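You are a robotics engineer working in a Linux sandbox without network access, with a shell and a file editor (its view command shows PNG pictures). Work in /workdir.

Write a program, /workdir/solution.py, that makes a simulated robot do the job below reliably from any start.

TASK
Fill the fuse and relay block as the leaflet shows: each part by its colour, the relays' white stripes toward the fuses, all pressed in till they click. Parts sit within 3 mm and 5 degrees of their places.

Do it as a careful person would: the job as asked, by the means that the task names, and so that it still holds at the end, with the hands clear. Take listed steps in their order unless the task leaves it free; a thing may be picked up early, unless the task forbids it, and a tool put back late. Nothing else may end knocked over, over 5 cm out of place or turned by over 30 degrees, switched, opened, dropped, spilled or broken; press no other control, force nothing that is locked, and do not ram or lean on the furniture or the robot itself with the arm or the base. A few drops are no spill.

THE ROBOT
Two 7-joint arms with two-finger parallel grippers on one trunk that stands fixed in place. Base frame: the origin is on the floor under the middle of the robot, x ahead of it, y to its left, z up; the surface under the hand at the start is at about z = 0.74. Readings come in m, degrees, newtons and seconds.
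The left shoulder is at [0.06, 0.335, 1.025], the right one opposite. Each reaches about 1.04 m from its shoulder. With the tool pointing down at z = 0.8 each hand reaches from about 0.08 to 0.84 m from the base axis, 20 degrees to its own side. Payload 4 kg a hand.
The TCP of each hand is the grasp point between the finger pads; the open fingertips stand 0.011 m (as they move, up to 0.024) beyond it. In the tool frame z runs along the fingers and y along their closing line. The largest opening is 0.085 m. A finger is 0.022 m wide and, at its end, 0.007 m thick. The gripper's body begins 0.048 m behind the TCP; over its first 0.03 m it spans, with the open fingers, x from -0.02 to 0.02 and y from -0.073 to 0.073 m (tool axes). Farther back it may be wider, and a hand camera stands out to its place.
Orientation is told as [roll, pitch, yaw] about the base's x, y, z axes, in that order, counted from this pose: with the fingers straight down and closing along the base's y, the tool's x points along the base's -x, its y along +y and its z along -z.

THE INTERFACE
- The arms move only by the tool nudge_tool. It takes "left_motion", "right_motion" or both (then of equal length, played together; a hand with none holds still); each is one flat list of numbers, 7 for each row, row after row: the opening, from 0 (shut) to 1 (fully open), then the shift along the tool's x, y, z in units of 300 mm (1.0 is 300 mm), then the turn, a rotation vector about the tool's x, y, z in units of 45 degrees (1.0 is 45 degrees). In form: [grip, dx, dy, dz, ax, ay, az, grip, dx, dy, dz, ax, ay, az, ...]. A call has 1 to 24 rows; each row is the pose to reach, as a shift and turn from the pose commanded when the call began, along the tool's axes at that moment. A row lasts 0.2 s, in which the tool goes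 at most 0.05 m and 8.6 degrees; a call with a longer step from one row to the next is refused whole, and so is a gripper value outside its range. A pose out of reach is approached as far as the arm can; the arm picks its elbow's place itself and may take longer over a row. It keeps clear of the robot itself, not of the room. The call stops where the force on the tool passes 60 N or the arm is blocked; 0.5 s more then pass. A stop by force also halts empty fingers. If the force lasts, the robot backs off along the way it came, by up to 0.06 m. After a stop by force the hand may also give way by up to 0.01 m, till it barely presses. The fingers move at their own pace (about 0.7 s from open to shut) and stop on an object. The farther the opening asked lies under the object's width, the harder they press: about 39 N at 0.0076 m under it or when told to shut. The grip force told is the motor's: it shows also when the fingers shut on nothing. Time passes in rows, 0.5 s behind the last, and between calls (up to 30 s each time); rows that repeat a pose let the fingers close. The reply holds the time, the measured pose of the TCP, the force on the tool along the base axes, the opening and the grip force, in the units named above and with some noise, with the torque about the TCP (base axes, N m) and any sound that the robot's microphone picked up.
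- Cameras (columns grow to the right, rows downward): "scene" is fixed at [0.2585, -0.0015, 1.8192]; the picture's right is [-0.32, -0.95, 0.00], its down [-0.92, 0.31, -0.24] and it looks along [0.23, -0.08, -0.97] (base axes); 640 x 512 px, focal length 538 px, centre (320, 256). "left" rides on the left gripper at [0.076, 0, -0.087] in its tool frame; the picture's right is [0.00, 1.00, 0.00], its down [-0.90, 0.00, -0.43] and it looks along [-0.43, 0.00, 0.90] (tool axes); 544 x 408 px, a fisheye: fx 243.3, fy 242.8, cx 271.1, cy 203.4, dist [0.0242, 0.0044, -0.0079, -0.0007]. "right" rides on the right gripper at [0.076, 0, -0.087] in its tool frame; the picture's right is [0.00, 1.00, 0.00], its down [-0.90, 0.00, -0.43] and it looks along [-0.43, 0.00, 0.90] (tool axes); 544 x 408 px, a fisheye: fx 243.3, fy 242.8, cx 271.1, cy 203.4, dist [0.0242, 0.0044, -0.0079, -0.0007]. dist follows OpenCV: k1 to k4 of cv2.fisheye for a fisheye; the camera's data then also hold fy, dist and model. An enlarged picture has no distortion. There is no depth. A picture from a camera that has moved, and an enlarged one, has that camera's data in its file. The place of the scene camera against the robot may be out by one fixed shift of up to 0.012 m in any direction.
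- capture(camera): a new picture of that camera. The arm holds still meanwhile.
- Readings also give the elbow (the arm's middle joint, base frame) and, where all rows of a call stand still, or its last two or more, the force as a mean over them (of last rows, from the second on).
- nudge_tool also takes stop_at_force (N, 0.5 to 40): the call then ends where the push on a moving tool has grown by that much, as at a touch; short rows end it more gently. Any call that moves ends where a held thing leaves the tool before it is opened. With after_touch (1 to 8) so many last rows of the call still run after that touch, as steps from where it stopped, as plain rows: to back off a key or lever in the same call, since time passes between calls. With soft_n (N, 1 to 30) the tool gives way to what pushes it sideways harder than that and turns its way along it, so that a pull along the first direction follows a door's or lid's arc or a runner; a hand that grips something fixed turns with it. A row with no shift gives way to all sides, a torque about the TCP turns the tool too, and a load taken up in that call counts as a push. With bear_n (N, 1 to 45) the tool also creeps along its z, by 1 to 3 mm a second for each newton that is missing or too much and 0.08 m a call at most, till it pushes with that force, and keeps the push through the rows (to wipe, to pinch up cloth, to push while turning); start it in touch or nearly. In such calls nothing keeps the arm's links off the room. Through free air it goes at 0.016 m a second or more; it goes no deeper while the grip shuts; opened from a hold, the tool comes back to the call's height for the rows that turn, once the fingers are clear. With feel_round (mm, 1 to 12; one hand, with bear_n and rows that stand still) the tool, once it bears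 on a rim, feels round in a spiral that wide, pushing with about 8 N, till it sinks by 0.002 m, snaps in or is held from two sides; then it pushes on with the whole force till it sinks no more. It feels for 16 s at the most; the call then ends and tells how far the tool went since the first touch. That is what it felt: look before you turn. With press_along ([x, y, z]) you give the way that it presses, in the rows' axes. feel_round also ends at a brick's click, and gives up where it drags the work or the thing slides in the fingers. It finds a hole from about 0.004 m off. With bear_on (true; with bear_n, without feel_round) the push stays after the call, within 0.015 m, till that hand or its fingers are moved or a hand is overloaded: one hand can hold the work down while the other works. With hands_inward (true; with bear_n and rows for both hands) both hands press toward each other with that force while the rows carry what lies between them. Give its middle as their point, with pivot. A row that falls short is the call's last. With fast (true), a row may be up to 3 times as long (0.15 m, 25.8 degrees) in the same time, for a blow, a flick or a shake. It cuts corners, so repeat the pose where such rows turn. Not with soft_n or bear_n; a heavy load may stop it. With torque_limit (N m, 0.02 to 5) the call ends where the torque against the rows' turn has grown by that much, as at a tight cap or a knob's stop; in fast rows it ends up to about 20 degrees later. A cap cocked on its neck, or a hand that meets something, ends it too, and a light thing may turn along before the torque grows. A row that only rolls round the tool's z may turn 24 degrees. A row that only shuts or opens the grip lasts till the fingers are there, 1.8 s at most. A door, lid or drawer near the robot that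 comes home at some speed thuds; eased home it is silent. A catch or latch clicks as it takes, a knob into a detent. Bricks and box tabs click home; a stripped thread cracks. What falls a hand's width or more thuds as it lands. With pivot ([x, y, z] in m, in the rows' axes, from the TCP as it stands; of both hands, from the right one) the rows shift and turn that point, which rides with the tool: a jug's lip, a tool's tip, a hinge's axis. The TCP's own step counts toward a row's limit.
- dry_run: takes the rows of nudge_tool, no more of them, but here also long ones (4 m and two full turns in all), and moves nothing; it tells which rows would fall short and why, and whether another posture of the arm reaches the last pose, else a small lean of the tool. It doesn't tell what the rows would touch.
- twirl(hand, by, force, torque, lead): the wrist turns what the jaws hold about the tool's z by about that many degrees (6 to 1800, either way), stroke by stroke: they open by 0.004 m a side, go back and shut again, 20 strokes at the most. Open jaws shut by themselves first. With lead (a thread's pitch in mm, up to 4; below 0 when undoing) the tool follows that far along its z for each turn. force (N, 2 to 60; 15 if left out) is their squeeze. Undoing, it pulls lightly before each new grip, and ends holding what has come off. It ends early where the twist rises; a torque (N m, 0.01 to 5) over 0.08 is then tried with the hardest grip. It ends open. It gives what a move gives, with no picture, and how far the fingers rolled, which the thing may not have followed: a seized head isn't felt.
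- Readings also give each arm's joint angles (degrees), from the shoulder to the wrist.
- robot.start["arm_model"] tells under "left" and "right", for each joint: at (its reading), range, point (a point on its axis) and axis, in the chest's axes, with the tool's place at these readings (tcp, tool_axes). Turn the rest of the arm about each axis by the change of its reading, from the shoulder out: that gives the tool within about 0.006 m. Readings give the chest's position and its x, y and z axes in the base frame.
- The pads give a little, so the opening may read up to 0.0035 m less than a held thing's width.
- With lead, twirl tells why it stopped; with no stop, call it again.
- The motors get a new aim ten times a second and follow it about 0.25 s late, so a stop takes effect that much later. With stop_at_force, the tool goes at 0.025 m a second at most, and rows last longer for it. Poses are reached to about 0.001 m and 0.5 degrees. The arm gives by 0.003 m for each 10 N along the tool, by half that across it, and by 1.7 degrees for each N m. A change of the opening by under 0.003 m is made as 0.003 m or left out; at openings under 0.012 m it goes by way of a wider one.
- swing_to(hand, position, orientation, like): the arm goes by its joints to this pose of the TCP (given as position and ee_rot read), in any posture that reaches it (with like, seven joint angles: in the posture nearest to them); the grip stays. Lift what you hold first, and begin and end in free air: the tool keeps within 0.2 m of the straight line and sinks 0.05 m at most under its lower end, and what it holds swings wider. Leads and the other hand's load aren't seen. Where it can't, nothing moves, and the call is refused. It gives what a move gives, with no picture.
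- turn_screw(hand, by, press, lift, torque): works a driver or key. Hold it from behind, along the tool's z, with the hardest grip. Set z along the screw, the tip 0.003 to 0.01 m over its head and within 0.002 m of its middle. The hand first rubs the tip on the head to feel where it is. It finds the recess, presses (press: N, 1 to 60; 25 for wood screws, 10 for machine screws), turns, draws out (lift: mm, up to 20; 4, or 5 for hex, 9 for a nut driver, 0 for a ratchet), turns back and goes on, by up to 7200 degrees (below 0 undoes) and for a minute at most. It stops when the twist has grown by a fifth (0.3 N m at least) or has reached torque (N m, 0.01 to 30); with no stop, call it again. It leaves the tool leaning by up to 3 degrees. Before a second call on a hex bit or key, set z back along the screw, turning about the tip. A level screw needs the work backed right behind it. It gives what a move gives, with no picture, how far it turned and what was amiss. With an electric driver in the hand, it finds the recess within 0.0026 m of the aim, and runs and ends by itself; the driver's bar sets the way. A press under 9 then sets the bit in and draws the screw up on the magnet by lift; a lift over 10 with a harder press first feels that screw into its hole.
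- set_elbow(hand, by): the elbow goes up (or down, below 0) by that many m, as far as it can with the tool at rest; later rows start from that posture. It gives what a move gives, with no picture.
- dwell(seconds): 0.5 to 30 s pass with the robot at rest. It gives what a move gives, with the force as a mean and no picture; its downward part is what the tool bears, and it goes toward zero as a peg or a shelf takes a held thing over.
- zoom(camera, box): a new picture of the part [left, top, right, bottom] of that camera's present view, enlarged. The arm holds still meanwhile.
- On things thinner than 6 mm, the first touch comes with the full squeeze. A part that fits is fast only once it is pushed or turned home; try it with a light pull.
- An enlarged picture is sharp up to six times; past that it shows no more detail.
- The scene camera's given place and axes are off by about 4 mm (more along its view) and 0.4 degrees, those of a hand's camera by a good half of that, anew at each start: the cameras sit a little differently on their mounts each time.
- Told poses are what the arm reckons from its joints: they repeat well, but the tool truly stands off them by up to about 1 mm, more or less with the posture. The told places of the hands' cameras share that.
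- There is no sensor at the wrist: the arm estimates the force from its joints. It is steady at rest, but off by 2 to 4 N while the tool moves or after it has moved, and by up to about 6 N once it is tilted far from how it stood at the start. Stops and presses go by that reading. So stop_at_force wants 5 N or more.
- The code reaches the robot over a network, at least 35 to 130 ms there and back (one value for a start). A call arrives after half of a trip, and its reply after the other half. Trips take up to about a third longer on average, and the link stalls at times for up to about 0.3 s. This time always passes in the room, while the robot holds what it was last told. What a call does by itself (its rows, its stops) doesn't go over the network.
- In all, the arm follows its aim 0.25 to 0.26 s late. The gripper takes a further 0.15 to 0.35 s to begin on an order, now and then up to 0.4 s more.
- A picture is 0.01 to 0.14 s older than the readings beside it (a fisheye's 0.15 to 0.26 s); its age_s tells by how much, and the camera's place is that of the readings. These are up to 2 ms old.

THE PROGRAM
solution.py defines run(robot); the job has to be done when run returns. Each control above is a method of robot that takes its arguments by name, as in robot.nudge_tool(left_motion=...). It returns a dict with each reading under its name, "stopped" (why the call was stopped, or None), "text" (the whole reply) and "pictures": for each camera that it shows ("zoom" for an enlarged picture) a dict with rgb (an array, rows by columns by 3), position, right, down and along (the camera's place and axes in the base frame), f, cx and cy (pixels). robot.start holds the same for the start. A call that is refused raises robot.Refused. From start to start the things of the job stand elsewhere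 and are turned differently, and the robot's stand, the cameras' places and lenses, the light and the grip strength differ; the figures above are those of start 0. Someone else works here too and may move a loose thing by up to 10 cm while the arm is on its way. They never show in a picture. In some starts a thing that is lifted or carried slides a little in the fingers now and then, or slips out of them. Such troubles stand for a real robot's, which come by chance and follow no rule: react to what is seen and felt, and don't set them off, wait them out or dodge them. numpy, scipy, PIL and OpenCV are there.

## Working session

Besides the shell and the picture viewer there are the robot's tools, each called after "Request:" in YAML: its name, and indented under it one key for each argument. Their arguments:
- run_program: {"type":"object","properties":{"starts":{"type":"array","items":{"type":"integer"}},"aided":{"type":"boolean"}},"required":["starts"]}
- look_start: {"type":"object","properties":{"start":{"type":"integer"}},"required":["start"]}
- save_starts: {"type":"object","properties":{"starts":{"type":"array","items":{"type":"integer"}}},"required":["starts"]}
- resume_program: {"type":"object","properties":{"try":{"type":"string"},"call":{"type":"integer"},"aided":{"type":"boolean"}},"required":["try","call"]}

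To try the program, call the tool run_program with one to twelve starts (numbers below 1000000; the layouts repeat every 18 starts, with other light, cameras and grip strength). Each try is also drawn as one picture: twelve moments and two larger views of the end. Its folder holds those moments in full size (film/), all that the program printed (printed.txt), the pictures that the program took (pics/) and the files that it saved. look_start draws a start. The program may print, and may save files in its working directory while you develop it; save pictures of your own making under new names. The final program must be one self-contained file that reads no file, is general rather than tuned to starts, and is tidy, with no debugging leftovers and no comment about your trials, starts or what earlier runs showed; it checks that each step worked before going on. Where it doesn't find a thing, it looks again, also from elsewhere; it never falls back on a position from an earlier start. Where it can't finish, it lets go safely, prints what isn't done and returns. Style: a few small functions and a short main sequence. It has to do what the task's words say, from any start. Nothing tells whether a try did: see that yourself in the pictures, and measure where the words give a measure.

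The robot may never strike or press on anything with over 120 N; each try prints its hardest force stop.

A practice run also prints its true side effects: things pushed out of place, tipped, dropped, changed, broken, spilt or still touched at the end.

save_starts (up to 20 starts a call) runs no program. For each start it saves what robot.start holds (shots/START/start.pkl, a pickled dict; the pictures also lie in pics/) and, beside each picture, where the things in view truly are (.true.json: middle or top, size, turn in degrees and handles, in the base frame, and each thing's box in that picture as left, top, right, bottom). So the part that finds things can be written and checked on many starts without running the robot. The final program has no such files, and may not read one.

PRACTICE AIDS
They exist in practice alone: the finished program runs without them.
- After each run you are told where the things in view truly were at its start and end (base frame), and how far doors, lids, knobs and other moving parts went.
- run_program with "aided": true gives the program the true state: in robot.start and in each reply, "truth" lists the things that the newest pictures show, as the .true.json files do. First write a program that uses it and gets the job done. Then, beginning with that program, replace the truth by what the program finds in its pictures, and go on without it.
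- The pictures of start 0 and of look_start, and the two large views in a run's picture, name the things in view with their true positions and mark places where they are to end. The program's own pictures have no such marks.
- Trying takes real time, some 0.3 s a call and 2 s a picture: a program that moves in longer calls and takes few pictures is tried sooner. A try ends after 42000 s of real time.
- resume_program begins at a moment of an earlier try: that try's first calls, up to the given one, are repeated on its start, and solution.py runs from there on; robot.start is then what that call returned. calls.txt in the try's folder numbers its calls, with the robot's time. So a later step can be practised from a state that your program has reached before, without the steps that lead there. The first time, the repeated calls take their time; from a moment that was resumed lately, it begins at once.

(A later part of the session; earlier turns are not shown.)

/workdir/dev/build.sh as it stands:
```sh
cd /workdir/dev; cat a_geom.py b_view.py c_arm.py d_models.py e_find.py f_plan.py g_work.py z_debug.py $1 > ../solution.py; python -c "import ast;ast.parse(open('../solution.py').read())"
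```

```bash
cd /workdir/dev; cat e_find.py
```

```text
# ---------------------------------------------------------------- finding things

FLAT = (0.01, 0.01, 1e-5, 0.001, 0.001, 5)
LYING = (0.005, 0.005, 0.0003, 1, 1, 10)
LEANING = (0.005, 0.005, 0.003, 10, 10, 10)
IN_HAND = (0.004, 0.0007, 0.004, 1, 8, 1)
POSTURES = [(((0, 90, 180), 90, 10), LYING, 1), (((30, 55, 80, 100, 125, 150), 30, 20), LEANING, 0.92)]
FIXTURES = {'block': (BLOCK_TOP, range(0, 360, 5)), 'tray': (TRAY_TOP, range(0, 90, 5)), 'leaflet': (TABLE, range(-20, 21))}
PLAIN = (-0.07, 0.07), (-0.09, 0.1)
PAINTS = {  # ranges of the three values of View.colours
    'red': [((0.42, 2), (-0.28, 0.1), (-2, 2))],
    'pink': [((0.17, 0.55), (0.06, 0.35), (-2, 2))],
    'blue': [((-0.7, -0.1), (0.17, 0.8), (-2, 2))],
    'green': [((-1.2, -0.24), (-0.8, -0.14), (-2, 2))],
    'yellow': [((0.0, 0.24), (-2, -0.48), (-0.45, 2))],
    'orange': [((0.28, 0.7), (-1.5, -0.32), (-0.5, 2))],
    'brown': [((0.17, 0.4), (-0.34, -0.07), (-2, 0.05))],
    'tan': [((0.06, 0.2), (-0.4, -0.12), (-0.55, 2))],
    'brass': [((0.04, 0.3), (-0.9, -0.22), (-2, -0.05))],
    'black': [(*PLAIN, (-3, -0.45))],
    'grey': [(*PLAIN, (-0.5, 0.1))],
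    'pad': [(*PLAIN, (-0.42, -0.03))],
    'white': [(*PLAIN, (0.03, 2))],
    'table': [(*PLAIN, (-0.5, 2))],
    'plain': [(*PLAIN, (-3, 2))],
}
PAINTS['label'] = PAINTS['steel'] = PAINTS['plain']
PAINTS['wires'] = PAINTS['red'] + PAINTS['yellow'] + PAINTS['brass'] + PAINTS['black']


def likeness(colours, paint):
    """How well colours pass for a paint, from 0 to 1."""
    low, high = np.moveaxis(np.array(PAINTS[paint], np.float32), -1, 0)
    excess = np.maximum(low - colours[..., None, :], colours[..., None, :] - high) / np.float32([0.015, 0.015, 0.04])
    return expit(-excess.max(-1).min(-1))


def edge_field(image, faint):
    """Edges as vectors of twice their angle, so that either side may be the brighter."""
    dx, dy = (cv2.Sobel(image, cv2.CV_32F, *order, scale=1 / 4).reshape(*image.shape[:2], -1) for order in ((1, 0), (0, 1)))
    xx, yy, xy = (np.einsum('ijk,ijk->ij', a, b) for a, b in ((dx, dx), (dy, dy), (dx, dy)))
    return np.dstack([xx - yy, 2 * xy]) / (xx + yy + faint ** 2)[..., None]


def level_grid(centre, count, pixel):
    steps = (np.arange(count) - (count - 1) / 2) * pixel
    return centre + np.dstack([*np.meshgrid(steps, steps), np.zeros((count, count))])


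def stencils(shape, poses, eye, centre, count, pixel):
    """Draws a shape's paints and edges in many poses, as seen from `eye` and laid flat on a level grid."""
    canvas = np.zeros((len(poses), 2 * count, 2 * count, 4), np.uint8)
    heights = ((eye - poses[:, :3, 3]) * poses[:, :3, 2]).sum(1)
    outlines, depths = [], []
    for hull in shape.hulls:
        rays = apply(poses, hull) - eye
        flat = eye[:2] - centre[:2] + rays[..., :2] * (centre[2] - eye[2]) / rays[..., 2:]
        outlines.append((16 * (2 * flat / pixel + count - 0.5)).round().astype(np.int32))
        depths.append(np.maximum(hull[:, 2].min() - heights, heights - hull[:, 2].max()))
    inks = [tuple(255 * (paint == other) for other in shape.paints) for _, paint in shape.solids]
    for k, order in enumerate(np.argsort(depths, 0)[::-1].T):
        for solid in order:
            cv2.fillConvexPoly(canvas[k], cv2.convexHull(outlines[solid][k]), inks[solid], shift=4)
    sheet = cv2.resize(canvas.reshape(-1, 2 * count, 4), None, fx=0.5, fy=0.5, interpolation=cv2.INTER_AREA)
    sheet = sheet[..., :len(shape.paints)] / np.float32(255)
    return np.dstack([sheet, edge_field(sheet, 0.5)]).reshape(len(poses), -1)


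def votes(thing, poses, views, centre, pixel, span=0, known=()):
    """Scores (mm²) of a thing in many poses, each shifted over the level by up to `span` grid steps."""
    shape, total = SHAPES[thing.kind], 0
    for view in views:
        rays = apply(poses, shape.corners) - view.eye
        flat = view.eye[:2] - centre[:2] + rays[..., :2] * (centre[2] - view.eye[2]) / rays[..., 2:]
        count = 2 * int(np.abs(flat).max() / pixel + 3)
        grid = level_grid(centre, count + 2 * span, pixel)
        colours, counts = view.colours(grid), unexplained(view, grid, known)
        gains = [likeness(colours, thing.colour if paint == 'body' else paint) for paint in shape.paints]
        gains = [gain - max(0.4, (gain * counts).sum() / (counts.sum() + 1), paint == 'steel')
                 for gain, paint in zip(gains, shape.paints)]
        edges = edge_field(view.tones(grid), 0.1) * max(0.6, 0.0015 / pixel)
        maps = (np.dstack([*gains, edges]) * counts[..., None]).astype(np.float32)
        windows = np.lib.stride_tricks.sliding_window_view(maps, (count, count, maps.shape[2]))
        total += stencils(shape, poses, view.eye, centre, count, pixel) @ windows.reshape((2 * span + 1) ** 2, -1).T
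    return total * (1000 * pixel) ** 2 / len(views)


def unexplained(view, points, known):
    """Which points show in a view and neither before nor behind a known thing."""
    free = view.shows(points)
    behind = view.eye + 1.5 * (points[free] - view.eye)
    free[free] = ~hidden([solid for thing in known for solid in thing.solids(0.001)], behind, view.eye)
    return free


class Thing:
    def __init__(self, kind, colour, T=None):
        self.kind, self.colour, self.pose = kind, colour, T
        self.seated, self.held, self.misses = False, None, []

    def __str__(self):
        return f'{self.colour} {self.kind}'

    def solids(self, grown=0.0):
        return [placed((planes + [0, 0, 0, grown], paint), self.pose) for planes, paint in BODIES[self.kind]]


def rests(kind, levels, tilts=(0, 90, 180), rolls=90, step=10):
    """The ways in which a part may lie on these levels, about the origin."""
    corners, poses = SHAPES[kind].corners, []
    full = 360 if kind == 'relay' else 180
    for tilt, level in itertools.product(tilts, levels):
        for roll in range(0, full, rolls) if tilt % 180 else (0,):
            R = turn(Y, tilt) @ turn(Z, roll)
            heights = {level - (corners @ R[2]).min()}
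            if tilt == 0 and level > TABLE:
                heights.add(level + BODIES[kind][0][0][4, 3])
            poses += [pose(turn(Z, yaw) @ R, height * Z)
                      for height in heights for yaw in range(0, 360 if tilt % 180 else full, step)]
    return np.array(poses)


def guesses(thing, poses, views, seed, pixel, span, known=(), most=6):
    """The best few unlike poses of a thing near a place, with their scores."""
    poses = pose(place=seed * [1, 1, 0]) @ poses
    scores = votes(thing, poses, views, seed, pixel, span, known)
    shifts = level_grid(np.zeros(3), 2 * span + 1, pixel).reshape(-1, 3)[scores.argmax(1)]
    best = []
    for k in np.argsort(-scores.max(1)):
        T = shifted(poses[k], shifts[k])
        if all(np.trace(T[:3, :3].T @ other[:3, :3]) < 2.8 or abs(T[2, 3] - other[2, 3]) > 0.003 for _, other in best):
            best.append((scores[k].max(), T))
        if len(best) == most:
            break
    return best


def views_of(views, place, most=4):
    """The best views of a place, no two from the same spot."""
    def margin(view):
        pixel = view.project(place)
        return min(pixel.min(), (view.size - pixel).min()) / view.scale(place)
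    chosen = []
    for view in sorted(views, key=lambda view: -view.scale(place) * min(margin(view), 0.03) ** 2):
        if margin(view) > 0.005 and view.shows(place[None])[0] and all(np.linalg.norm(view.eye - other.eye) > 0.02 for other in chosen):
            chosen.append(view)
    return chosen[:most]


def mosaic(views, grid, share, known=()):
    """The mean over all views of some share of their colours, on a grid of points."""
    total, count = np.zeros(grid.shape[:2]), np.zeros(grid.shape[:2])
    for view in views:
        free = unexplained(view, grid, known)
        if free.any():
            total[free] += share(view.colours(grid[free][None])[0])
            count += free
    return total / np.maximum(count, 1)


def bench(height, pixel):
    x, y = np.meshgrid(np.arange(0.25, 1.0, pixel), np.arange(-0.64, 0.64, pixel))
    return np.dstack([x, y, np.full(x.shape, height)])


def peaks(share, grid, radius, most):
    """The places where a share stands out most over a patch of about that radius."""
    pixels = radius / (grid[0, 1, 0] - grid[0, 0, 0])
    strength = cv2.GaussianBlur(share, (0, 0), pixels) - cv2.GaussianBlur(share, (0, 0), 2.5 * pixels)
    tops = np.flatnonzero((strength == cv2.dilate(strength, np.ones((2 * int(2 * pixels) + 1,) * 2))) & (strength > 0.01))
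    return grid.reshape(-1, 3)[tops[np.argsort(-strength.flat[tops])[:most]]]


def find_table(views):
    """The planes that bound the table's top."""
    grid = bench(TABLE, 0.008)
    plain = mosaic(views, grid, lambda colours: likeness(colours, 'table')) > 0.5
    labels = cv2.connectedComponents(cv2.erode(plain.astype(np.uint8), np.ones((3, 3))))[1]
    sides = ConvexHull(grid[labels == np.bincount(labels[labels > 0]).argmax()][:, :2]).equations
    return np.column_stack([sides[:, :2], np.zeros(len(sides)), -sides[:, 2]])


def find_fixture(thing, views, table, known):
    """Finds the block, a tray or the leaflet; tells whether it did."""
    height, yaws = FIXTURES[thing.kind]
    if thing.kind == 'leaflet':
        seeds = apply(known[0].pose, np.array([[0.19, y, height - BLOCK_TOP] for y in (-0.025, 0.08, -0.13)]))
    else:
        grid = bench(height, 0.008)
        share = mosaic(views, grid, lambda colours: likeness(colours, thing.colour), known)
        seeds = peaks(share * (outside(table, grid) < 0), grid, 0.056, 3)
    for seed in seeds:
        near = [view for view in views if view.shows(level_grid(seed, 7, 0.04)).sum() > 5]
        poses, finer = np.array([pose(turn(Z, yaw), height * Z) for yaw in yaws]), []
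        for _, T in guesses(thing, poses, near, seed, 0.005, 20, known, most=2) if near else ():
            poses = np.array([pose(turn(Z, yaw) @ T[:3, :3], height * Z) for yaw in np.arange(-4, 4.1, 0.5)])
            finer += guesses(thing, poses, near, T[:3, 3], 0.002, 8, known, most=1)
        if finer:
            T = max(finer, key=lambda guess: guess[0])[1]
            T = fit(SHAPES[thing.kind], T, near, [0.003, 0.002, 0.002, 0.001, 0.001], FLAT)
            if agreement(SHAPES[thing.kind], T, near, 0.0015) > 0.45:
                thing.pose = T
                return True
    return False


def level_under(points, known):
    """The height of the table, tray or block under each point."""
    levels = np.full(points.shape[:-1], TABLE)
    for thing in known:
        if thing.kind in ('tray', 'block'):
            levels[outside(thing.solids()[0][0][:4], points) < 0] = thing.pose[2, 3]
    return levels


def masks_at(place, known):
    """The known things that no part near a place can stand on."""
    on_block = level_under(place[None], known)[0] > TRAY_TOP + 0.01 and place[2] > BLOCK_TOP
    return [thing for thing in known if thing.kind != 'tray' and not (on_block and thing.kind == 'block')]


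def lookalikes(kind, T):
    """Poses in which a part's body fills the same place."""
    turns = {'relay': [turn(Z, roll) for roll in (90, 180, 270)], 'cartridge': [turn(X, 180)]}
    return np.array([T] + [T @ pose(R) for R in turns.get(kind, ())])


def sharpen(part, starts, views, known, slack, axes=np.eye(3), doubt=0):
    """Fits a part from some starting poses; gives its score, agreement and pose.

    A lookalike is taken only if it scores better by `doubt`."""
    shape = SHAPES[part.kind]
    poses = np.array([lookalikes(part.kind, fit(shape, T, views, [0.002, 0.0012, 0.0008], slack, axes)) for T in starts])
    scores = votes(part, poses.reshape(-1, 4, 4), views, starts[0][:3, 3], 0.0007, known=known).reshape(len(starts), -1)
    scores[:, 1:] -= doubt
    T = fit(shape, poses.reshape(-1, 4, 4)[scores.argmax()], views, [0.0008, 0.0005, 0.0004, 0.0003], slack, axes)
    return scores.max(), agreement(shape, T, views, 0.0008), T


def locate(part, views, seed, known, span=0.016):
    """A part's score, agreement and pose near a place: lying, standing or, failing that, leaning."""
    levels = np.unique(level_under(level_grid(seed, 3, span), known))
    known, found = masks_at(seed, known), [(0, 0, None)]
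    for ways, slack, credit in POSTURES:
        starts = guesses(part, rests(part.kind, levels, *ways), views, seed, 0.002, int(span / 0.002), known)
        if starts[0][0] > 80:
            score, edges, T = sharpen(part, [T for _, T in starts], views, known, slack)
            found.append((credit * score, edges, T))
        if not 0.2 < found[-1][1] < 0.75:
            break
    return max(found, key=lambda guess: guess[0])


def merit(guess):
    return guess[0] * guess[1]


def convincing(guess):
    return guess[0] > 160 and guess[1] > 0.45


def seeds_of(colour, views, table, known, most):
    """Places that show a part's colour or, for one with none, anything that is neither table nor tray."""
    def shares(paints, grid, masks):
        return mosaic(views, grid, lambda colours: sum(likeness(colours, paint) for paint in paints), masks)
    paints = {'white': ['white', 'red', 'yellow'], 'black': ['brass'], 'grey': ['brass']}.get(colour, [colour])
    grid, others = bench(TABLE + 0.014, 0.003), [thing for thing in known if thing.kind != 'tray']
    if colour in ('black', 'grey'):
        share = np.where(level_under(grid, known) > TABLE, shares(['plain'], grid, others),
                         mosaic(views, grid, lambda colours: 1 - likeness(colours, 'table'), known))
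    else:
        share = shares(paints, grid, others)
    seeds = peaks(share * (outside(table, grid) < -0.01), grid, 0.009, most + 4 * (colour in ('black', 'grey')))
    grid = bench(BLOCK_TOP + 0.01, 0.003)
    share = shares(paints, grid, [thing for thing in others if thing.kind != 'block'])
    return [*seeds, *peaks(share * (level_under(grid, known) > TRAY_TOP + 0.01), grid, 0.009, 2)]


def find_parts(parts, views, table, known):
    """Gives a pose to each of these parts that shows in the views."""
    known = list(known)
    for colours in ('brown', 'blue', 'green', 'pink', 'orange', 'yellow', 'red', 'white', 'black grey'):
        group, found = [part for part in parts if part.colour in colours.split()], []
        sorts = {(kind, colour) for kind in PLAN for colour in PLAN[kind] if colour in colours.split()}
        for seed in seeds_of(group[0].colour, views, table, known, len(group) + 2) if group else ():
            near = views_of(views, seed)
            if near:
                found.append(max(((*locate(Thing(*sort), near, seed, known), sort) for sort in sorts), key=merit))
        for score, edges, T, sort in sorted(found, key=merit, reverse=True):
            part = next((part for part in group if (part.kind, part.colour) == sort and part.pose is None), None)
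            if part and convincing((score, edges)) and all(
                    other.kind not in PLAN or np.linalg.norm(other.pose[:3, 3] - T[:3, 3]) > 0.014 for other in known):
                part.pose = T
                known.append(part)


def calibrate(arm, views, block):
    """Finds how the camera truly sits on the hand, from the block seen with the hand turned several ways."""
    shape, marks = SHAPES['block'], []
    for view in views:
        if view.shows(apply(block.pose, shape.points)).mean() > 0.25:
            T = guesses(block, pose(block.pose[:3, :3], BLOCK_TOP * Z)[None], [view], block.pose[:3, 3], 0.0015, 7)[0][1]
            T = fit(shape, T, [view], [0.0015, 0.001, 0.001, 0.0006, 0.0004, 0.0004], (0.005,) * 3 + (1,) * 3)
            points = shape.points[view.shows(apply(T, shape.points))][::5]
            if agreement(shape, T, [view]) > 0.5:
                marks.append((view, points, view.project(apply(T, points)), view.scale(apply(T, points))[:, None]))

    def misses(x):
        T, errors = block.pose @ motion(np.array([*x[6:8], 0, 0, 0, x[8]])), [x / spread / 3]
        for view, points, pixels, scale in marks:
            view.adjust(motion(x))
            errors.append(1000 * ((view.project(apply(T, points)) - pixels) / scale).ravel())
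        return np.concatenate(errors)
    spread = np.array([0.003] * 3 + [0.3] * 3 + [0.01, 0.01, 1])
    x = least_squares(misses, np.zeros(9), x_scale=spread, loss='soft_l1', f_scale=0.3).x
    arm.mount, arm.white = motion(x), np.median([view.white for view in views], 0)
    for view in views:
        view.adjust(arm.mount, arm.white)
    return len(marks)
```

```bash
cd /workdir/dev; cat f_plan.py z_debug.py
```

```text
# ---------------------------------------------------------------- planning grasps

SPREAD = 0.002
LEEWAY = 0.0025
REGRASP = 6.0
SEAT_HEIGHTS = {'relay': 0.0135, 'blade': 0.011, 'cartridge': 0.0035, 'plug': 0.013}
PIN_GRIPS = {'relay': 0.011, 'blade': 0.012, 'cartridge': 0.0}
STABLE = {'relay': [(0, 0), (90, 0), (90, 90), (90, 180), (90, 270)], 'blade': [(90, 90), (90, 270)],
          'cartridge': [(0, 0), (90, 0), (90, 90), (90, 180), (90, 270)], 'plug': [(90, 90), (90, 270)]}
TRUNK = box((-200, 170), 450, (0, 1100))


class Grasps:
    """Ways to hold a part: the tool's poses in the part's frame, the widths held and a cost for a poor hold."""

    def __init__(self, poses, widths, flaws):
        self.poses, self.widths, self.flaws = np.array(poses), np.array(widths), np.array(flaws)
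        turns = self.poses[:, :3, :3].reshape(-1, 9).round(4) + 0
        _, self.samples, self.sample_of = np.unique(turns, axis=0, return_index=True, return_inverse=True)


def overlap(kind, grasp, width):
    """The area (mm²) on which a pad meets a part's body, and how far (mm) its middle lies off the body's."""
    half = BODIES[kind][0][0][1::2, 3].copy()
    closing = np.abs(grasp[:3, 1]).argmax()
    steps = [np.linspace(-0.95, 0.95, 20) * h if k != closing else [0] for k, h in enumerate(half)]
    face = np.stack(np.meshgrid(*steps), -1).reshape(-1, 3)
    x, _, z = apply(inverse(grasp), face).T
    held = face[(np.abs(x) < 0.011) & (z < tip_reach(width)) & (z > tip_reach(width) - 0.0375)]
    return len(held) * 1e4 * half.prod() / half[closing], 1000 * np.linalg.norm(held.sum(0) * [1, 1, 0.3]) / max(len(held), 1)


@functools.cache
def grasps_of(kind):
    half, found = BODIES[kind][0][0][1::2, 3], []
    for closing, angle in itertools.product(range(3 if kind in PIN_GRIPS else 2), np.arange(0, 360, 7.5)):
        pins = PIN_GRIPS[kind] if closing == 2 else 0
        width, y = 2 * half[closing] + pins, np.eye(3)[closing]
        z = turn(y, angle) @ np.roll(y, 1)
        x, sides = np.cross(y, z), np.delete(np.eye(3), closing, 0)
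        tips = [np.append(np.sign(z @ side + 1e-6) * (half @ side - 0.011 * abs(x @ side) - depths), 0)
                for side in sides for depths in [np.array([-7, -3, 1.2, 3.5, 6.5, 9.5, 13, 17]) / 1000]]
        for tip in itertools.product(*tips):
            grasp = pose(np.column_stack([x, y, z]), tip @ sides - tip_reach(width) * z - pins / 2 * y)
            area, off = overlap(kind, grasp, width)
            if area > 30 and apply(inverse(grasp), SHAPES[kind].corners)[:, 2].min() > -0.033:
                flaw = 100 / area + off / 8 + 400 * pins
                found += [(grasp, width, flaw), (grasp @ pose(turn(Z, 180)), width, flaw)]
    return Grasps(*zip(*found))


def grasp_costs(grasps, places, arm, obstacles, rough=False):
    """The cost of each grasp with the part in each place; infinite where the hand collides or cannot reach.

    With `rough`, one grasp stands for all that are turned alike when the obstacles are checked."""
    samples = places[:, None] @ grasps.poses[grasps.samples]
    slope, skew = -samples[..., 2, 2], np.abs(samples[..., 2, 1])
    usable = (slope > 0.33) & (skew < 0.75) & (samples[..., 1, 3] * arm.side > -0.3)
    strain = np.full(usable.shape, np.inf, np.float32)
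    strain[usable] = arm.chain.strain(samples[usable], 0.12) + (1 - slope + skew)[usable]
    if rough:
        usable = np.isfinite(strain)
        strain[usable] += np.where(clearance(hand_solids(0.04), samples[usable], obstacles) > 0.005, 0, np.inf)
    costs = strain[:, grasps.sample_of]
    heights, height_of = np.unique(places[:, 2].round(5) + 0, axis=0, return_inverse=True)
    for width in np.unique(grasps.widths):
        hand, same = hand_solids(width, SPREAD), np.flatnonzero(grasps.widths == width)
        corners = np.column_stack([Shape(hand, 1).corners, np.ones(8 * len(hand))])
        gaps = ((heights @ grasps.poses[same]) @ corners.T).min(-1).T.astype(np.float32)[height_of] - TABLE
        if not rough:
            k, j = np.nonzero(np.isfinite(costs[:, same]) & (gaps > 0))
            gaps[k, j] = np.minimum(gaps[k, j], clearance(hand, places[k] @ grasps.poses[same[j]], obstacles))
        costs[:, same] += np.where(gaps > 0.0004, 0.0006 / gaps.clip(0.0004, 0.006), np.inf)
    return costs


def seats_of(kind, number, block_pose):
    place = (*np.divide(SOCKETS[kind][number], 1000), SEAT_HEIGHTS[kind])
    return np.array([block_pose @ pose(turn(Z, yaw), place) for yaw in ((0,) if kind == 'relay' else (0, 180))])


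def staging_places(kind, things, table):
    """Poses in which a part can be set down on free spots of the table, to be taken anew."""
    solids, places = [solid for thing in things for solid in thing.solids()], []
    for y in (-0.3, -0.15, 0, 0.15, 0.3):
        spots = np.array([(x, y + dy, TABLE + 0.002) for x in np.arange(0.35, 0.56, 0.02) for dy in (-0.05, -0.025, 0, 0.025, 0.05)])
        room = np.min([outside(planes, spots) for planes in [planes for planes, _ in solids]], 0)
        room = np.minimum(room, -outside(table, spots) - 0.01)
        best = (room.clip(0, 0.07) - 0.1 * np.abs(spots[:, 0] - 0.42) - 0.05 * np.abs(spots[:, 1] - y)).argmax()
        for (tilt, roll), yaw in itertools.product(STABLE[kind] if room[best] > 0.036 else (), range(0, 360, 30)):
            R = turn(Z, yaw) @ turn(Y, tilt) @ turn(Z, roll)
            places.append(pose(R, (*spots[best, :2], TABLE - (SHAPES[kind].corners @ R[2]).min())))
    return np.array(places).reshape(-1, 4, 4)


def solids_of(things):
    return [TRUNK] + [solid for thing in things for solid in thing.solids()]


def single(grasp, width):
    return Grasps([grasp], [width], [0])


class Planner:
    """Works out how a part gets to its seat: at once, or set down and taken anew once or twice on the way."""

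    def __init__(self, part, seats, arms, things, table):
        self.part, self.seats, self.arms, self.things, self.table = part, seats, arms, things, table
        self.grasps, self.obstacles = grasps_of(part.kind), solids_of(things)
        self.places, self.rests = seats, np.zeros(len(seats))
        self.put = self.costs(seats) + self.grasps.flaws + 2 * (1 + (seats[0] @ self.grasps.poses)[:, 2, 2])

    def costs(self, places, rough=False):
        return np.stack([grasp_costs(self.grasps, places, arm, self.obstacles, rough) for arm in self.arms], 1)

    def add_stops(self):
        if len(self.places) == len(self.seats):
            stops = staging_places(self.part.kind, self.things, self.table)
            there, direct = self.costs(stops, rough=True), self.put
            for _ in range(2):
                rests = (there + self.grasps.flaws + self.put.min(0)).min((1, 2)) + REGRASP
                self.put = np.concatenate([direct, there + rests[:, None, None]])
            self.places, self.rests = np.concatenate([self.seats, stops]), np.append(self.rests, rests)

    def first_step(self):
        """The arm, grasp and width to take the part with and the place to carry it to, or None."""
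        take = self.costs(self.part.pose[None])[0] + self.grasps.flaws
        for missed in self.part.misses:
            take += 5 * (np.einsum('nij,ij->n', self.part.pose[:3, :3] @ self.grasps.poses[:, :3, :3], missed) > 2.75)
        if np.isfinite(take).any() and (take + self.put).min() > REGRASP + 4:
            self.add_stops()
        total = take + self.put
        place, arm, grasp = np.unravel_index(total.argmin(), total.shape)
        if np.isfinite(total.min()):
            return self.arms[arm], self.grasps.poses[grasp], self.grasps.widths[grasp], self.places[place]

    def place_for(self, arm, grasp, width):
        """Where to carry the part to as it is held now, or None."""
        for _ in range(2):
            total = self.rests + grasp_costs(single(grasp, width), pose(place=LEEWAY * Z) @ self.places, arm, self.obstacles)[:, 0]
            if np.isfinite(total.min()):
                return self.places[total.argmin()]
            self.add_stops()

    def drag(self):
        """The arm, its pose and the shift to drag a part by its top to where it can be taken, or None."""
        T, body = self.part.pose, BODIES[self.part.kind]
        top = T[:3, 3] + Z * (body[0][0][1::2, 3] @ np.abs(T[2, :3]))
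        tools = [upright(yaw, top, tilt) for yaw in range(0, 360, 15) for tilt in (0, 15, 30, -15, -30)]
        tools = np.array([shifted(G, 0.011 * np.sign(G[2, 0].round(3)) * G[:3, 0] - tip_reach(0) * G[:3, 2]) for G in tools])
        touches, best = Grasps(inverse(T) @ tools, np.zeros(len(tools)), np.zeros(len(tools))), (np.inf, None)
        tight = min(clearance(body, T[None], self.obstacles)[0], 0) - 0.0007
        for length, heading in itertools.product((0.015, 0.03, 0.05, 0.08), range(0, 360, 20)):
            shift = length * turn(Z, heading) @ X
            path = line(T, shifted(T, shift), 6)
            levels = level_under(path[:, :3, 3], self.things)
            if (clearance(body, path, self.obstacles).min() > tight and np.ptp(levels) == 0
                    and outside(self.table, path[-1, :3, 3]) < -0.04):
                holds = np.array([grasp_costs(touches, path, arm, self.obstacles).max(0) for arm in self.arms])
                cost = holds.min() + (self.costs(path[-1:]) + self.grasps.flaws).min() + 30 * length
                arm, touch = np.unravel_index(holds.argmin(), holds.shape)
                if cost < best[0]:
                    best = cost, (self.arms[arm], tools[touch], shift)
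        return best[1]


import pickle as _pickle, builtins as _b, time as _time
np.set_printoptions(precision=3, suppress=True, linewidth=250)
_N = [0]
def log(*a):
    with open('log.txt', 'a') as f: _b.print(*a, file=f)
def print(*a):
    log('!!', *a); _b.print(*a)
def shown(g): return (np.asarray(g[0]) * 1e3).round(1), np.asarray(g[1]).round(1)
def keep(tag, part, views, T, T0, **more):
    _N[0] += 1; log('   #%d' % _N[0])
    with open('shots.pkl', 'ab') as f:
        _pickle.dump(dict(n=_N[0], tag=tag, kind=part.kind, colour=part.colour, T=T, T0=T0, views=[dict(
            rgb=cv2.imencode('.jpg', v.rgb, [1, 97])[1], pose=v.pose, f=v.f, centre=v.centre, white=v.white, blockers=v.blockers) for v in views], **more), f)
```

```bash
cd /workdir/dev; cat g_work.py
```

```text
# ---------------------------------------------------------------- the workplace

CRUISE = 0.9
HOVER = 0.045
STATIONS = [[(0.68, 0.42), (0.52, 0.28), (0.65, 0.14), (0.52, 0.0)], [(0.5, 0.48), (0.7, 0.3), (0.42, 0.14), (0.64, 0.04)]]


class Trouble(Exception):
    """A step did not work."""


class Lost(Trouble):
    """A part is not where it was thought to be."""


class Workplace:
    """The arms and all that is known of the things on the table."""

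    def __init__(self, robot):
        self.arms = [Arm(robot, 'left'), Arm(robot, 'right')]
        self.block = Thing('block', 'black')
        self.fixtures = [self.block, Thing('tray', 'tan'), Thing('tray', 'tan'), Thing('leaflet', 'white')]
        self.parts = [Thing(kind, colour) for kind in PLAN for colour in PLAN[kind]]
        self.table, self.filled = None, set()

    def known(self, but=None):
        return [thing for thing in self.fixtures + self.parts if thing.pose is not None and thing is not but]

    def planner(self, part, number):
        return Planner(part, seats_of(part.kind, number, self.block.pose), self.arms, self.known(part), self.table)


def safe_path(place, arm, goal, load):
    """A path that rises, crosses over everything and comes down on the goal."""
    obstacles, hand = solids_of(place.known()), hand_solids(max(arm.width, arm.opening)) + load
    found = []
    for height in (CRUISE, CRUISE + 0.07):
        ends = [shifted(T, max(0, height - T[2, 3]) * Z) for T in (arm.pose, goal)]
        inward = [np.minimum(T[:3, 3], [0.56, 1, 2]) for T in ends]
        for via in ([], inward, None, [(0.48, 0.2 * arm.side, height + 0.03)]):
            across = arm.route(*ends, via)
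            angles, costs = arm.chain.postures(across[::20])
            room = clearance(hand, across[::20], obstacles, 0.02).min()
            strained = np.isinf(costs.min(1)[2:]).mean()
            found.append((room < 0.004, strained, -room, np.concatenate([line(arm.pose, ends[0]), across, line(ends[1], goal)])))
            if room > 0.015 and not strained:
                return found[-1][-1]
    tight, _, _, path = min(found, key=lambda way: way[:3])
    log('route', [(round(w[1], 2), round(-w[2], 3)) for w in found])
    if tight:
        raise Trouble('no free way')
    return path


def travel(place, arm, goal, load=()):
    """Takes a hand through free air to a pose, with the other hand out of the way."""
    for other in place.arms:
        if other is not arm and not other.at(other.home, 0.05, 180) and goal is not arm.home:
            travel(place, other, other.home)
    if np.isinf(arm.chain.strain(goal[None], 0)[0]):
        raise Trouble('out of reach')
    for attempt in range(4):
        if arm.at(goal) or load and arm.width < 0.003:
            return
        if attempt == 2 and arm.pose[2, 3] > CRUISE - 0.01:
            arm.swing(shifted(goal, max(0, CRUISE + 0.06 - goal[2, 3]) * Z))
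        stopped = arm.move(goal, pace=0.02) if arm.at(goal, 0.03, 12) else arm.follow(safe_path(place, arm, goal, list(load)))
        if stopped or not arm.at(goal):
            log('travel', stopped, gap(arm.pose, goal), arm.angles, arm.chain.posture(goal).round())
    if not arm.at(goal):
        raise Trouble('the arm does not get there')


def tour(place, arm, stations):
    """Pictures of the table from some stations on an arm's side."""
    views = []
    arm.grip(WIDEST)
    for x, y in stations:
        travel(place, arm, upright(-90 * arm.side, (x, y * arm.side, 1.0)))
        views += [arm.look(np.array([ahead, (y + 0.05) * arm.side, TABLE]), 0.13) for ahead in (0.4, 0.6, 0.8)]
    return views


def circle_block(place, arm):
    """Pictures of the block with the hand turned well to either side."""
    views, middle = [], apply(place.block.pose, np.array([0, -0.024, 0]))
    for yaw, back, aside in ((-170, 0.03, 0.08), (-20, 0.1, 0.02)):
        wanted = upright(yaw * arm.side, middle + [-back, aside * arm.side, 0.16])
        nearer = line(wanted, upright(yaw * arm.side, (0.45, 0.25 * arm.side, wanted[2, 3])), 20)
        travel(place, arm, nearer[(arm.chain.strain(nearer, 0) + np.linspace(0, 4, 20)).argmin()])
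        views += [arm.look(middle + y * Y, 0.11) for y in (-0.07, 0.07)]
    return views


def survey(place, stations):
    """Looks the whole table over: checks what is known to be on it and searches for the rest."""
    seen = [tour(place, arm, stations) for arm in place.arms]
    views = seen[0] + seen[1]
    if place.block.pose is None:
        place.table = find_table(views)
        if not find_fixture(place.block, views, place.table, []):
            raise Trouble('the block is not found')
        find_fixture(place.fixtures[-1], views, place.table, [place.block])
        for arm, own in zip(place.arms[::-1], seen[::-1]):
            own += circle_block(place, arm)
            log('calibrated', calibrate(arm, own, place.block), arm.mount[:3, 3])
        views = seen[0] + seen[1]
        place.block.pose = fit(SHAPES['block'], place.block.pose, views, [0.002, 0.001, 0.001, 0.0005], FLAT)
    for number, fixture in enumerate(place.fixtures[1:], 1):
        find_fixture(fixture, views, place.table, [thing for thing in place.fixtures[:number] if thing.pose is not None])
    for part in place.parts:
        if part.pose is not None and not part.seated and not confirm(place, part, views_of(views, part.pose[:3, 3])):
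            part.pose = None
    find_parts([part for part in place.parts if part.pose is None], views, place.table, place.known())
    log('survey', [(str(t), None if t.pose is None else t.pose[:3, 3].round(4).tolist()) for t in place.fixtures + place.parts if not t.seated])


def confirm(place, part, views):
    """Sets a loose part's pose right from new pictures; tells whether it is still about there."""
    if not views:
        return False
    known, level = place.known(part), np.abs(part.pose[2, :3]).max() > np.cos(np.radians(3))
    guess = sharpen(part, [part.pose], views, masks_at(part.pose[:3, 3], known), LYING if level else LEANING, doubt=12)
    if guess[1] < 0.7 or not convincing(guess):
        other = locate(part, views, part.pose[:3, 3], known)
        guess = other if merit(other) > 1.1 * merit(guess) else guess
    log(' seen', part, round(guess[0]), round(guess[1], 2), *(() if guess[2] is None else shown(gap(part.pose, guess[2]))))
    keep('seen', part, views, guess[2], part.pose)
    if convincing(guess):
        part.pose = guess[2]
    return convincing(guess)


# ---------------------------------------------------------------- handling a part

def inspect(place, arm, part, tool):
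    """Brings the hand over a part and checks on the way down where it truly is."""
    views = []
    for height in (HOVER + 0.05, HOVER):
        travel(place, arm, shifted(tool, height * Z))
        views.append(arm.look(part.pose[:3, 3], 0.038))
    if not confirm(place, part, views):
        part.pose = None
        raise Lost(f'the {part} is gone')


def take(place, arm, part, grasp, width):
    """Picks a part up; tells whether it did, or whether the part lay otherwise than planned."""
    before, obstacles = part.pose, solids_of(place.known(part))
    room = clearance(hand_solids(width, SPREAD + 0.003), (before @ grasp)[None], obstacles)[0]
    arm.grip(width + 2 * SPREAD + np.clip(0.004 + 2 * room, 0.0005, 0.006))
    inspect(place, arm, part, before @ grasp)
    tool, (shift, twist) = part.pose @ grasp, gap(before, part.pose)
    if np.linalg.norm(shift) > 0.008 or np.linalg.norm(twist) > 10 or np.isinf(
            grasp_costs(single(grasp, width), shifted(part.pose, 0.0007 * Z)[None], arm, obstacles)[0, 0]):
        return False
    arm.move(shifted(tool, 0.03 * Z), pace=0.015)
    arm.settle(shifted(tool, 0.03 * Z))
    stopped = arm.move(tool, pace=0.005, stop_at_force=10)
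    log(' down', stopped, *shown(gap(tool, arm.pose)), arm.force, arm.width)
    if arm.pose[2, 3] < tool[2, 3] + 0.0025:
        arm.grip(0)
    if not -0.005 < arm.width - width < 0.003 or arm.opening:
        log(' width', arm.width, width)
        part.misses.append(tool[:3, :3])
        let_go(arm, max(width, arm.width))
        raise Trouble(f'no hold on the {part}')
    part.held, part.pose = inverse(arm.pose) @ part.pose, None
    arm.rise(HOVER, pace=0.01)
    return True


def let_go(arm, width):
    arm.grip(width + 2 * SPREAD + 0.001)
    arm.rise(HOVER, pace=0.01)


def check_hold(arm, part):
    """Finds how a part now sits between the fingers, where it may have slid or turned."""
    if arm.width < 0.003:
        raise Lost(f'the {part} slipped out')
    T, axes = arm.pose @ part.held, arm.pose[:3, :3]
    views = [arm.look(T[:3, 3], 0.036)]
    guess = sharpen(part, [T], views, (), IN_HAND, axes, doubt=12)
    if guess[1] < 0.75:
        steps = np.arange(-0.012, 0.0121, 0.002)
        poses = np.array([pose(turn(axes[:, 1], angle) @ T[:3, :3], T[:3, 3] + axes @ [x, 0, z])
                          for angle in range(-30, 31, 10) for x in steps for z in steps])
        scores = votes(part, poses, views, T[:3, 3], 0.001)[:, 0]
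        other = sharpen(part, poses[np.argsort(-scores)[:12]], views, (), IN_HAND, axes, doubt=12)
        guess = other if merit(other) > 1.05 * merit(guess) else guess
    log(' held', round(guess[0]), round(guess[1], 2), *shown([v @ axes for v in gap(T, guess[2])]), arm.width)
    keep('held', part, views, guess[2], T, tool=arm.pose)
    if guess[1] > 0.4:
        part.held = inverse(arm.pose) @ guess[2]


def carry(place, arm, part, number, target):
    """Carries a held part to just over a place that suits the way it is held; gives that place."""
    width = arm.width + 0.001
    for _ in range(4):
        load = [placed(solid, part.held) for solid in BODIES[part.kind]]
        travel(place, arm, shifted(target @ inverse(part.held), (HOVER - 0.01) * Z), load)
        check_hold(arm, part)
        grasp, obstacles = inverse(part.held), solids_of(place.known())
        if arm.at(target @ grasp, 0.06, 25) and np.isfinite(
                grasp_costs(single(grasp, width), shifted(target, LEEWAY * Z)[None], arm, obstacles)[0, 0]):
            return target
        target = place.planner(part, number).place_for(arm, grasp, width)
        log(' new target', None if target is None else target[:3, 3])
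        if target is None:
            break
    raise Trouble(f'the {part} sits badly in the fingers')


def set_down(arm, part, target):
    tool = target @ inverse(part.held)
    arm.settle(shifted(tool, 0.012 * Z))
    stopped = arm.move(shifted(tool, -0.0005 * Z), pace=0.003, stop_at_force=7)
    log(' set', stopped, *shown(gap(tool, arm.pose)), arm.force)
    part.pose, part.held, part.misses = target, None, []
    let_go(arm, arm.width + 0.003)


def refined_seat(place, arm, part, seat):
    """The seat as the camera sees it from where the hand is now."""
    view = arm.look(seat[:3, 3], 0.07)
    view.blockers += [placed(solid, arm.pose @ part.held) for solid in BODIES[part.kind]]
    view.blockers += [solid for other in place.parts if other.seated for solid in other.solids(0.001)]
    near = place.block.pose @ pose(place=apply(inverse(place.block.pose), seat[:3, 3]) * [1, 1, 0])
    T = fit(SHAPES['block'], place.block.pose, [view], [0.001, 0.001, 0.0005, 0.0003], (0.001, 0.001, 1e-5, 0.001, 0.001, 0.2))
    better = T @ inverse(place.block.pose) @ seat
    log(' block', round(agreement(SHAPES['block'], T, [view]), 2), *shown(gap(seat, better)))
    return better if agreement(SHAPES['block'], T, [view]) > 0.4 else seat


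def insert(place, arm, part, seat):
    """Leads a held part into its socket, pushes it in as far as the fingers can and lets go."""
    depth = -SHAPES[part.kind].corners[:, 2].min() - SEAT_HEIGHTS[part.kind]
    aim = refined_seat(place, arm, part, seat)

    def short():
        return (arm.pose @ part.held)[2, 3] - aim[2, 3]
    clicks = arm.clicks
    for attempt in range(3):
        arm.settle(shifted(aim @ inverse(part.held), (depth + 0.004) * Z))
        check_hold(arm, part)
        arm.settle(shifted(aim @ inverse(part.held), (depth + 0.004) * Z))
        stopped = arm.move(aim @ inverse(part.held), pace=0.003, stop_at_force=10)
        log(' in', stopped, *shown(gap(aim, arm.pose @ part.held)), arm.force, arm.clicks - clicks)
        if short() > depth - 0.0035 and attempt and arm.width > 0.003:
            arm.bear(10, rows=3, feel_round=4)
            log(' feel', arm.reply['text'][-300:], *shown(gap(aim, arm.pose @ part.held)))
        if arm.width < 0.003:
            raise Lost(f'the {part} slipped out')
        if short() < depth - 0.0035:
            break
        arm.rise(0.008)
    else:
        raise Trouble(f'the {part} does not find its socket')
    for force in (20, 35):
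        if arm.clicks == clicks:
            arm.bear(force)
            log(' bear', force, *shown(gap(aim, arm.pose @ part.held)), arm.force, arm.clicks - clicks)
    ease(arm)
    part.pose, part.held, part.misses = seat, None, []
    let_go(arm, arm.width + 0.001)
    return arm.clicks > clicks


def ease(arm):
    """Takes the push off, so that the hand does not jump when the fingers open."""
    for _ in range(2):
        if arm.force[2] > 6:
            arm.play([((arm.force - 3 * Z) * [0.0001, 0.0001, 0.00022], np.zeros(3))] * 2)


def press(place, arm, part):
    """Presses a part that stands in its socket home with the fingertips; tells whether it clicked."""
    width = 0.025 if part.kind == 'plug' else 0
    top = part.pose[:3, 3] + Z * (BODIES[part.kind][0][0][5, 3] + tip_reach(width))
    tools = np.array([pose(part.pose[:3, :3], top) @ upright(yaw, (0, 0, 0), tilt) for yaw in (90, 270) for tilt in (0, 8, -8)])
    costs = np.array([grasp_costs(Grasps(inverse(part.pose) @ tools, [width] * 6, [0] * 6), part.pose[None], each,
                                  solids_of(place.known(part)))[0] + (each is not arm) for each in place.arms])
    best, tool = np.unravel_index(costs.argmin(), costs.shape)
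    arm, tool = place.arms[best], tools[tool]
    arm.grip(width)
    travel(place, arm, shifted(tool, HOVER * Z))
    arm.settle(shifted(tool, 0.028 * Z))
    clicks = arm.clicks
    arm.move(shifted(tool, -0.003 * Z), pace=0.005, stop_at_force=8)
    log(' touch', *shown(gap(tool, arm.pose)), arm.force)
    arm.bear(45)
    log(' press', *shown(gap(tool, arm.pose)), arm.force, arm.clicks - clicks)
    if arm.clicks == clicks:
        arm.play([(-0.001 * k * Z, np.zeros(3)) for k in (1, 2, 3, 3, 3)])
        log(' more', *shown(gap(tool, arm.pose)), arm.force, arm.clicks - clicks)
    arm.rise(HOVER + 0.01)
    return arm, arm.clicks > clicks


def stands_home(arm, part):
    """Whether a part shows in its seat, the right way round."""
    view = arm.look(part.pose[:3, 3], 0.036)
    view.blockers.append(placed(box(60, 60, (-60, -1000 * SEAT_HEIGHTS[part.kind])), part.pose))
    score, edges, T = sharpen(part, [part.pose], [view], (), (0.001, 0.001, 0.004, 2, 2, 2), doubt=12)
    shift, twist = gap(part.pose, T)
    log(' home', round(score), round(edges, 2), *shown((shift, twist)))
    keep('home', part, [view], T, part.pose)
    return edges > 0.45 and np.linalg.norm(shift) < 0.002 and np.linalg.norm(twist) < 4


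def advance(place, part, number, arm, grasp, width, target):
    """Takes a part one step on its way: to its seat, or to a spot where it can be taken better."""
    log(f"{arm.reply['time']:.0f} {part} {number} {arm.name} {'xyz'[np.abs(grasp[:3, 1]).argmax()]}",
        [round(np.degrees(np.arccos(-(T @ grasp)[2, 2]))) for T in (part.pose, target)], part.pose[:3, 3], target[:3, 3])
    if not take(place, arm, part, grasp, width):
        return
    target = carry(place, arm, part, number, target)
    if target[2, 3] < BLOCK_TOP:
        set_down(arm, part, target)
        return
    clicked = insert(place, arm, part, target)
    if not clicked:
        arm, clicked = press(place, arm, part)
    if not (stands_home(arm, part) or clicked):
        raise Trouble(f'the {part} is not home')
    part.seated = True
    place.filled.add((part.kind, number))


def drag(place, part, arm, tool, shift):
    """Draws a part that cannot be taken where it lies into the open, with the fingertips on its top."""
    before = part.pose
    log('drag', part, shift)
    arm.grip(0.05)
    inspect(place, arm, part, tool)
    if np.linalg.norm(gap(before, part.pose)[0]) < 0.005:
        tool = shifted(tool, gap(before, part.pose)[0])
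        arm.grip(0)
        arm.settle(shifted(tool, 0.015 * Z))
        arm.move(shifted(tool, -0.004 * Z), pace=0.003, stop_at_force=5)
        arm.bear(6, shift, rows=int(np.linalg.norm(shift) / 0.004) + 3)
        arm.rise(HOVER)
        part.pose = shifted(part.pose, shift)
        arm.grip(0.05)
        inspect(place, arm, part, shifted(tool, shift))


def put_away(place, arm, part):
    """Sets a held part down gently on a free spot, however it sits in the fingers."""
    spots = staging_places(part.kind, place.known(), place.table)[:, :3, 3]
    tools = np.array([pose(turn(Z, yaw) @ arm.pose[:3, :3], spot + (HOVER + 0.03) * Z)
                      for spot in np.unique(spots * [1, 1, 0], axis=0) + TABLE * Z for yaw in range(0, 360, 20)])
    load = [placed(solid, part.held) for solid in BODIES[part.kind]]
    room = clearance(hand_solids(arm.width) + load, pose(place=-HOVER * Z) @ tools, solids_of(place.known()))
    travel(place, arm, tools[(arm.chain.strain(tools, 0.1) - 1000 * room).argmin()], load)
    arm.move(shifted(arm.pose, -(HOVER + 0.02) * Z), pace=0.005, stop_at_force=7)
    part.held = None
    let_go(arm, arm.width + 0.006)


def work_on(place, kind):
    """Does the next possible step for the empty sockets of one kind."""
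    stuck = []
    for number, colour in enumerate(PLAN[kind]):
        for part in sorted(place.parts, key=lambda part: len(part.misses)):
            if (kind, number) not in place.filled and (part.kind, part.colour, part.seated) == (kind, colour, False):
                if part.pose is None:
                    raise Lost(f'the {part} is not found')
                stuck.append(place.planner(part, number))
                step = stuck[-1].first_step()
                if step:
                    return advance(place, part, number, *step)
    for planner in stuck:
        way = planner.drag()
        if way:
            return drag(place, planner.part, *way)
    raise Lost(f'no way to take a {kind}')


def fill(place, kind):
    """Fills all sockets of one kind, starting over where a step goes wrong."""
    searches = 0
    for _ in range(6 * len(PLAN[kind]) + 6):
        if all((kind, number) in place.filled for number in range(len(PLAN[kind]))) or searches > 6:
            return
        try:
            work_on(place, kind)
        except Trouble as trouble:
            print(trouble)
            for part in place.parts:
                for arm in place.arms:
                    if part.held is not None and arm.opening == 0 and arm.width > 0.003:
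                        put_away(place, arm, part)
                part.held = None
            if any(part.pose is None and part.kind == kind for part in place.parts) or isinstance(trouble, Lost):
                searches += 1
                survey(place, STATIONS[searches % 2])


def run(robot):
    place = Workplace(robot)
    for arm in place.arms:
        travel(place, arm, arm.home)
    survey(place, STATIONS[0])
    for kind in PLAN:
        fill(place, kind)
    for arm in place.arms:
        travel(place, arm, arm.home)
    log('END', len(place.filled), place.arms[0].reply['time'])
```

```bash
cd /workdir/dev; cat measure.py mont.py; head -c 1500 ../truth.txt
```

```text
"""dev: bundle fit of dims / poses / camera mount"""
import pickle
exec(open('/workdir/dev/a_geom.py').read()); exec(open('/workdir/dev/b_view.py').read())
from mont import mont
def T6(v): return pose(Rotation.from_rotvec(v[3:]).as_matrix(), v[:3])
def draw(view, shape, T, col=(255,255,0), im=None, gain=1.3):
    im=np.clip(view.rgb*gain,0,255).astype('uint8') if im is None else im
    i,o=shape.seen_from(apply(inverse(T),view.eye))
    P=apply(T,shape.points[i]); ok=view.shows(P)
    for (u,v),s in zip(view.project(P)[ok],o[ok]): cv2.circle(im,(int(round(u*8)),int(round(v*8))),8,col if s else (0,255,255),-1,cv2.LINE_AA,3)
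    return im
def bundle2(x, x0, sig, build, obs, reaches, verbose=True):
    """x0: dict name->value, sig: prior sigma; obs: list of (picture, shapekey, fn(x)->(mount, T)); build(key,x)->solids"""
    names=list(x0); x=dict(x)
    for reach in reaches:
        keys={o[1] for o in obs}
        shapes={k:Shape(build(k,x)) for k in keys}
        alt={}
        for n in names:
            for k in keys:
                if n.startswith(k+'.') and sig[n]>2e-3:
                    alt[n,k]=Shape(build(k,{**x,n:x[n]+1e-3*sig[n]}),counts=shapes[k].counts)
        H=np.diag([1/sig[n]**2 for n in names]); g=np.array([(x0[n]-x[n])/sig[n]**2 for n in names]); res=[]
        for pic,k,fn in obs:
            M,T=fn(x); v=View(pic,M); sh=shapes[k]
            i,o=sh.seen_from(apply(inverse(T),v.eye)); P=apply(T,sh.points[i]); ok=v.shows(P); i,o,P=i[ok],o[ok],P[ok]
            if len(i)<5: continue
            ways,off,cl=find_edges(v,P,sh.tangents[i]@T[:3,:3].T,reach)
            w=cl*np.where(o,1,.6)/(1+(off/(0.6*reach))**2)/(0.0002)**2
            J=np.zeros((len(i),len(names))); told=v.pose@inverse(M)
            for c,n in enumerate(names):
                M2,T2=fn({**x,n:x[n]+1e-3*sig[n]})
                if (n,k) not in alt and (M2==M).all() and (T2==T).all(): continue
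                P2=apply(v.pose@inverse(told@M2)@T2,alt.get((n,k),sh).points[i])
                J[:,c]=((P2-P)*ways).sum(1)/(1e-3*sig[n])
            H+=J.T@(J*w[:,None]); g+=J.T@(w*off); res.append(np.median(np.abs(off[cl>.3]))*1e3)
        d=np.linalg.solve(H,g)
        for n,e in zip(names,d): x[n]+=e
    if verbose: print(np.round(res,2))
    return x, dict(zip(names,np.sqrt(np.diag(np.linalg.inv(H)))))
exec(open('/workdir/dev/c_arm.py').read()); exec(open('/workdir/dev/d_models.py').read()); exec(open('/workdir/dev/e_find.py').read()); exec(open('/workdir/dev/f_plan.py').read()); exec(open('/workdir/dev/g_work.py').read())
def V(p):
    P=p['pose']; return View(dict(rgb=p['rgb'],right=P[:3,0],down=P[:3,1],along=P[:3,2],position=P[:3,3],f=p['f'],cx=p['centre'][0]+.5,cy=p['centre'][1]+.5))
def load(run):
    import glob; return pickle.load(open(glob.glob(f'/workdir/runs/{run:03d}_*')[0]+'/shots.pkl','rb'))
def survey_of(k):
    import glob
    d=pickle.load(open(glob.glob(f'/workdir/runs/01[34]_start{18+k}/survey.pkl')[0],'rb'))
    vs=[V(p) for p in d['views']]
    for v,p in zip(vs,d['views']): v.blockers=[placed(s,p['tool']) for s in hand_solids(WIDEST)[:7]]
    return vs,d['start']
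def truth_of(k):
    import re
    out=[];on=False
    for l in open('/workdir/truth.txt'):
        if l.startswith('---'): on=int(l.split()[1])==k; continue
        if on:
            m=re.match(r'\s*(\w+) (\w+) (\w+)\s+(\[.*?\]) (\S+) (\S+) (\[.*?\])',l)
            out.append(dict(colour=m[1],kind='relay' if m[3]=='relay' else m[2],centre=np.array(eval(m[4])),yaw=float(m[5]),tilt=float(m[6]),z=eval(m[7])))
    return out
def survey(k):
    vs,st=survey_of(k); M=pickle.load(open('/workdir/dev/mounts.pkl','rb'))
    for i,v in enumerate(vs): v.adjust(M[k,i//12],np.median([w.white for w in vs[i//12*12:][:12]],0))
    return vs,st
import cv2,numpy as np
def mont(ims,name='/workdir/pics/z0.png',cols=4,size=None,gain=1.0,labels=None):
    out=[]
    for i,im in enumerate(ims):
        im=np.clip(im[:,:,::-1]*gain,0,255).astype('uint8') if im.ndim==3 else cv2.cvtColor(np.clip(im*gain,0,255).astype('uint8'),cv2.COLOR_GRAY2BGR)
        if size: im=cv2.resize(im,(size,int(size*im.shape[0]/im.shape[1])),interpolation=cv2.INTER_AREA)
        im=np.ascontiguousarray(im)
        cv2.putText(im,str(labels[i] if labels else i),(3,16),0,.5,(0,255,255),1); out.append(im)
    h=max(x.shape[0] for x in out); w=max(x.shape[1] for x in out)
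    out=[cv2.copyMakeBorder(x,0,h-x.shape[0],0,w-x.shape[1],0) for x in out]
    while len(out)%cols: out.append(out[0]*0)
    cv2.imwrite(name,np.vstack([np.hstack(out[i:i+cols]) for i in range(0,len(out),cols)]))
--- 0 16
  black cube relay       [0.549, 0.368, 0.754] -132.0 90 [0.74, 0.768] []
  blue cube relay        [0.711, 0.345, 0.754] -122.0 90 [0.74, 0.768] []
  grey cube relay        [0.591, 0.19, 0.766] -91.0 0 [0.747, 0.785] []
  black cube relay       [0.647, 0.189, 0.766] -91.0 0 [0.747, 0.785] []
  blue cube relay        [0.646, 0.133, 0.766] -91.0 0 [0.747, 0.785] []
  yellow blade fuse      [0.536, -0.387, 0.763] -84.0 0 [0.746, 0.78] []
  red blade fuse         [0.726, -0.437, 0.744] -136.0 90 [0.74, 0.749] []
  green blade fuse       [0.697, -0.26, 0.744] -3.0 90 [0.74, 0.749] []
  orange blade fuse      [0.542, -0.442, 0.763] -84.0 0 [0.746, 0.78] []
  yellow blade fuse      [0.674, -0.367, 0.744] -1.0 90 [0.74, 0.749] []
  blue blade fuse        [0.46, -0.171, 0.744] 147.0 90 [0.74, 0.749] []
  green cartridge fuse   [0.501, -0.434, 0.765] 162.0 90 [0.758, 0.773] []
  pink cartridge fuse    [0.586, 0.118, 0.765] -12.0 90 [0.758, 0.773] []
  yellow cartridge fuse  [0.503, 0.095, 0.747] 81.0 90 [0.74, 0.755] []
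  pink cartridge fuse    [0.438, -0.294, 0.747] 46.0 90 [0.74, 0.755] []
  red cartridge fuse     [0.479, -0.37, 0.765] 1.0 90 [0.758, 0.773] []
--- 1 16
  black cube relay       [0.586, 0.529, 0.754] -157.0 90 [0.74, 0.768] []
  blue cube relay        [0.768, 0.446, 0.754] 61.0 90 [0.74, 0.768] []
  grey cube relay        [0.562, 0.42, 0.766] -91.0 0 [0.747, 0.785] []
  black cube relay       [0.685, 0.409, 0.754] 124.0 90 [0.74, 0.768] []
  blue cube relay   
```

```bash
cd /workdir/dev; bash build.sh; wc ../solution.py
```

```text
 1463  9039 73663 ../solution.py
```

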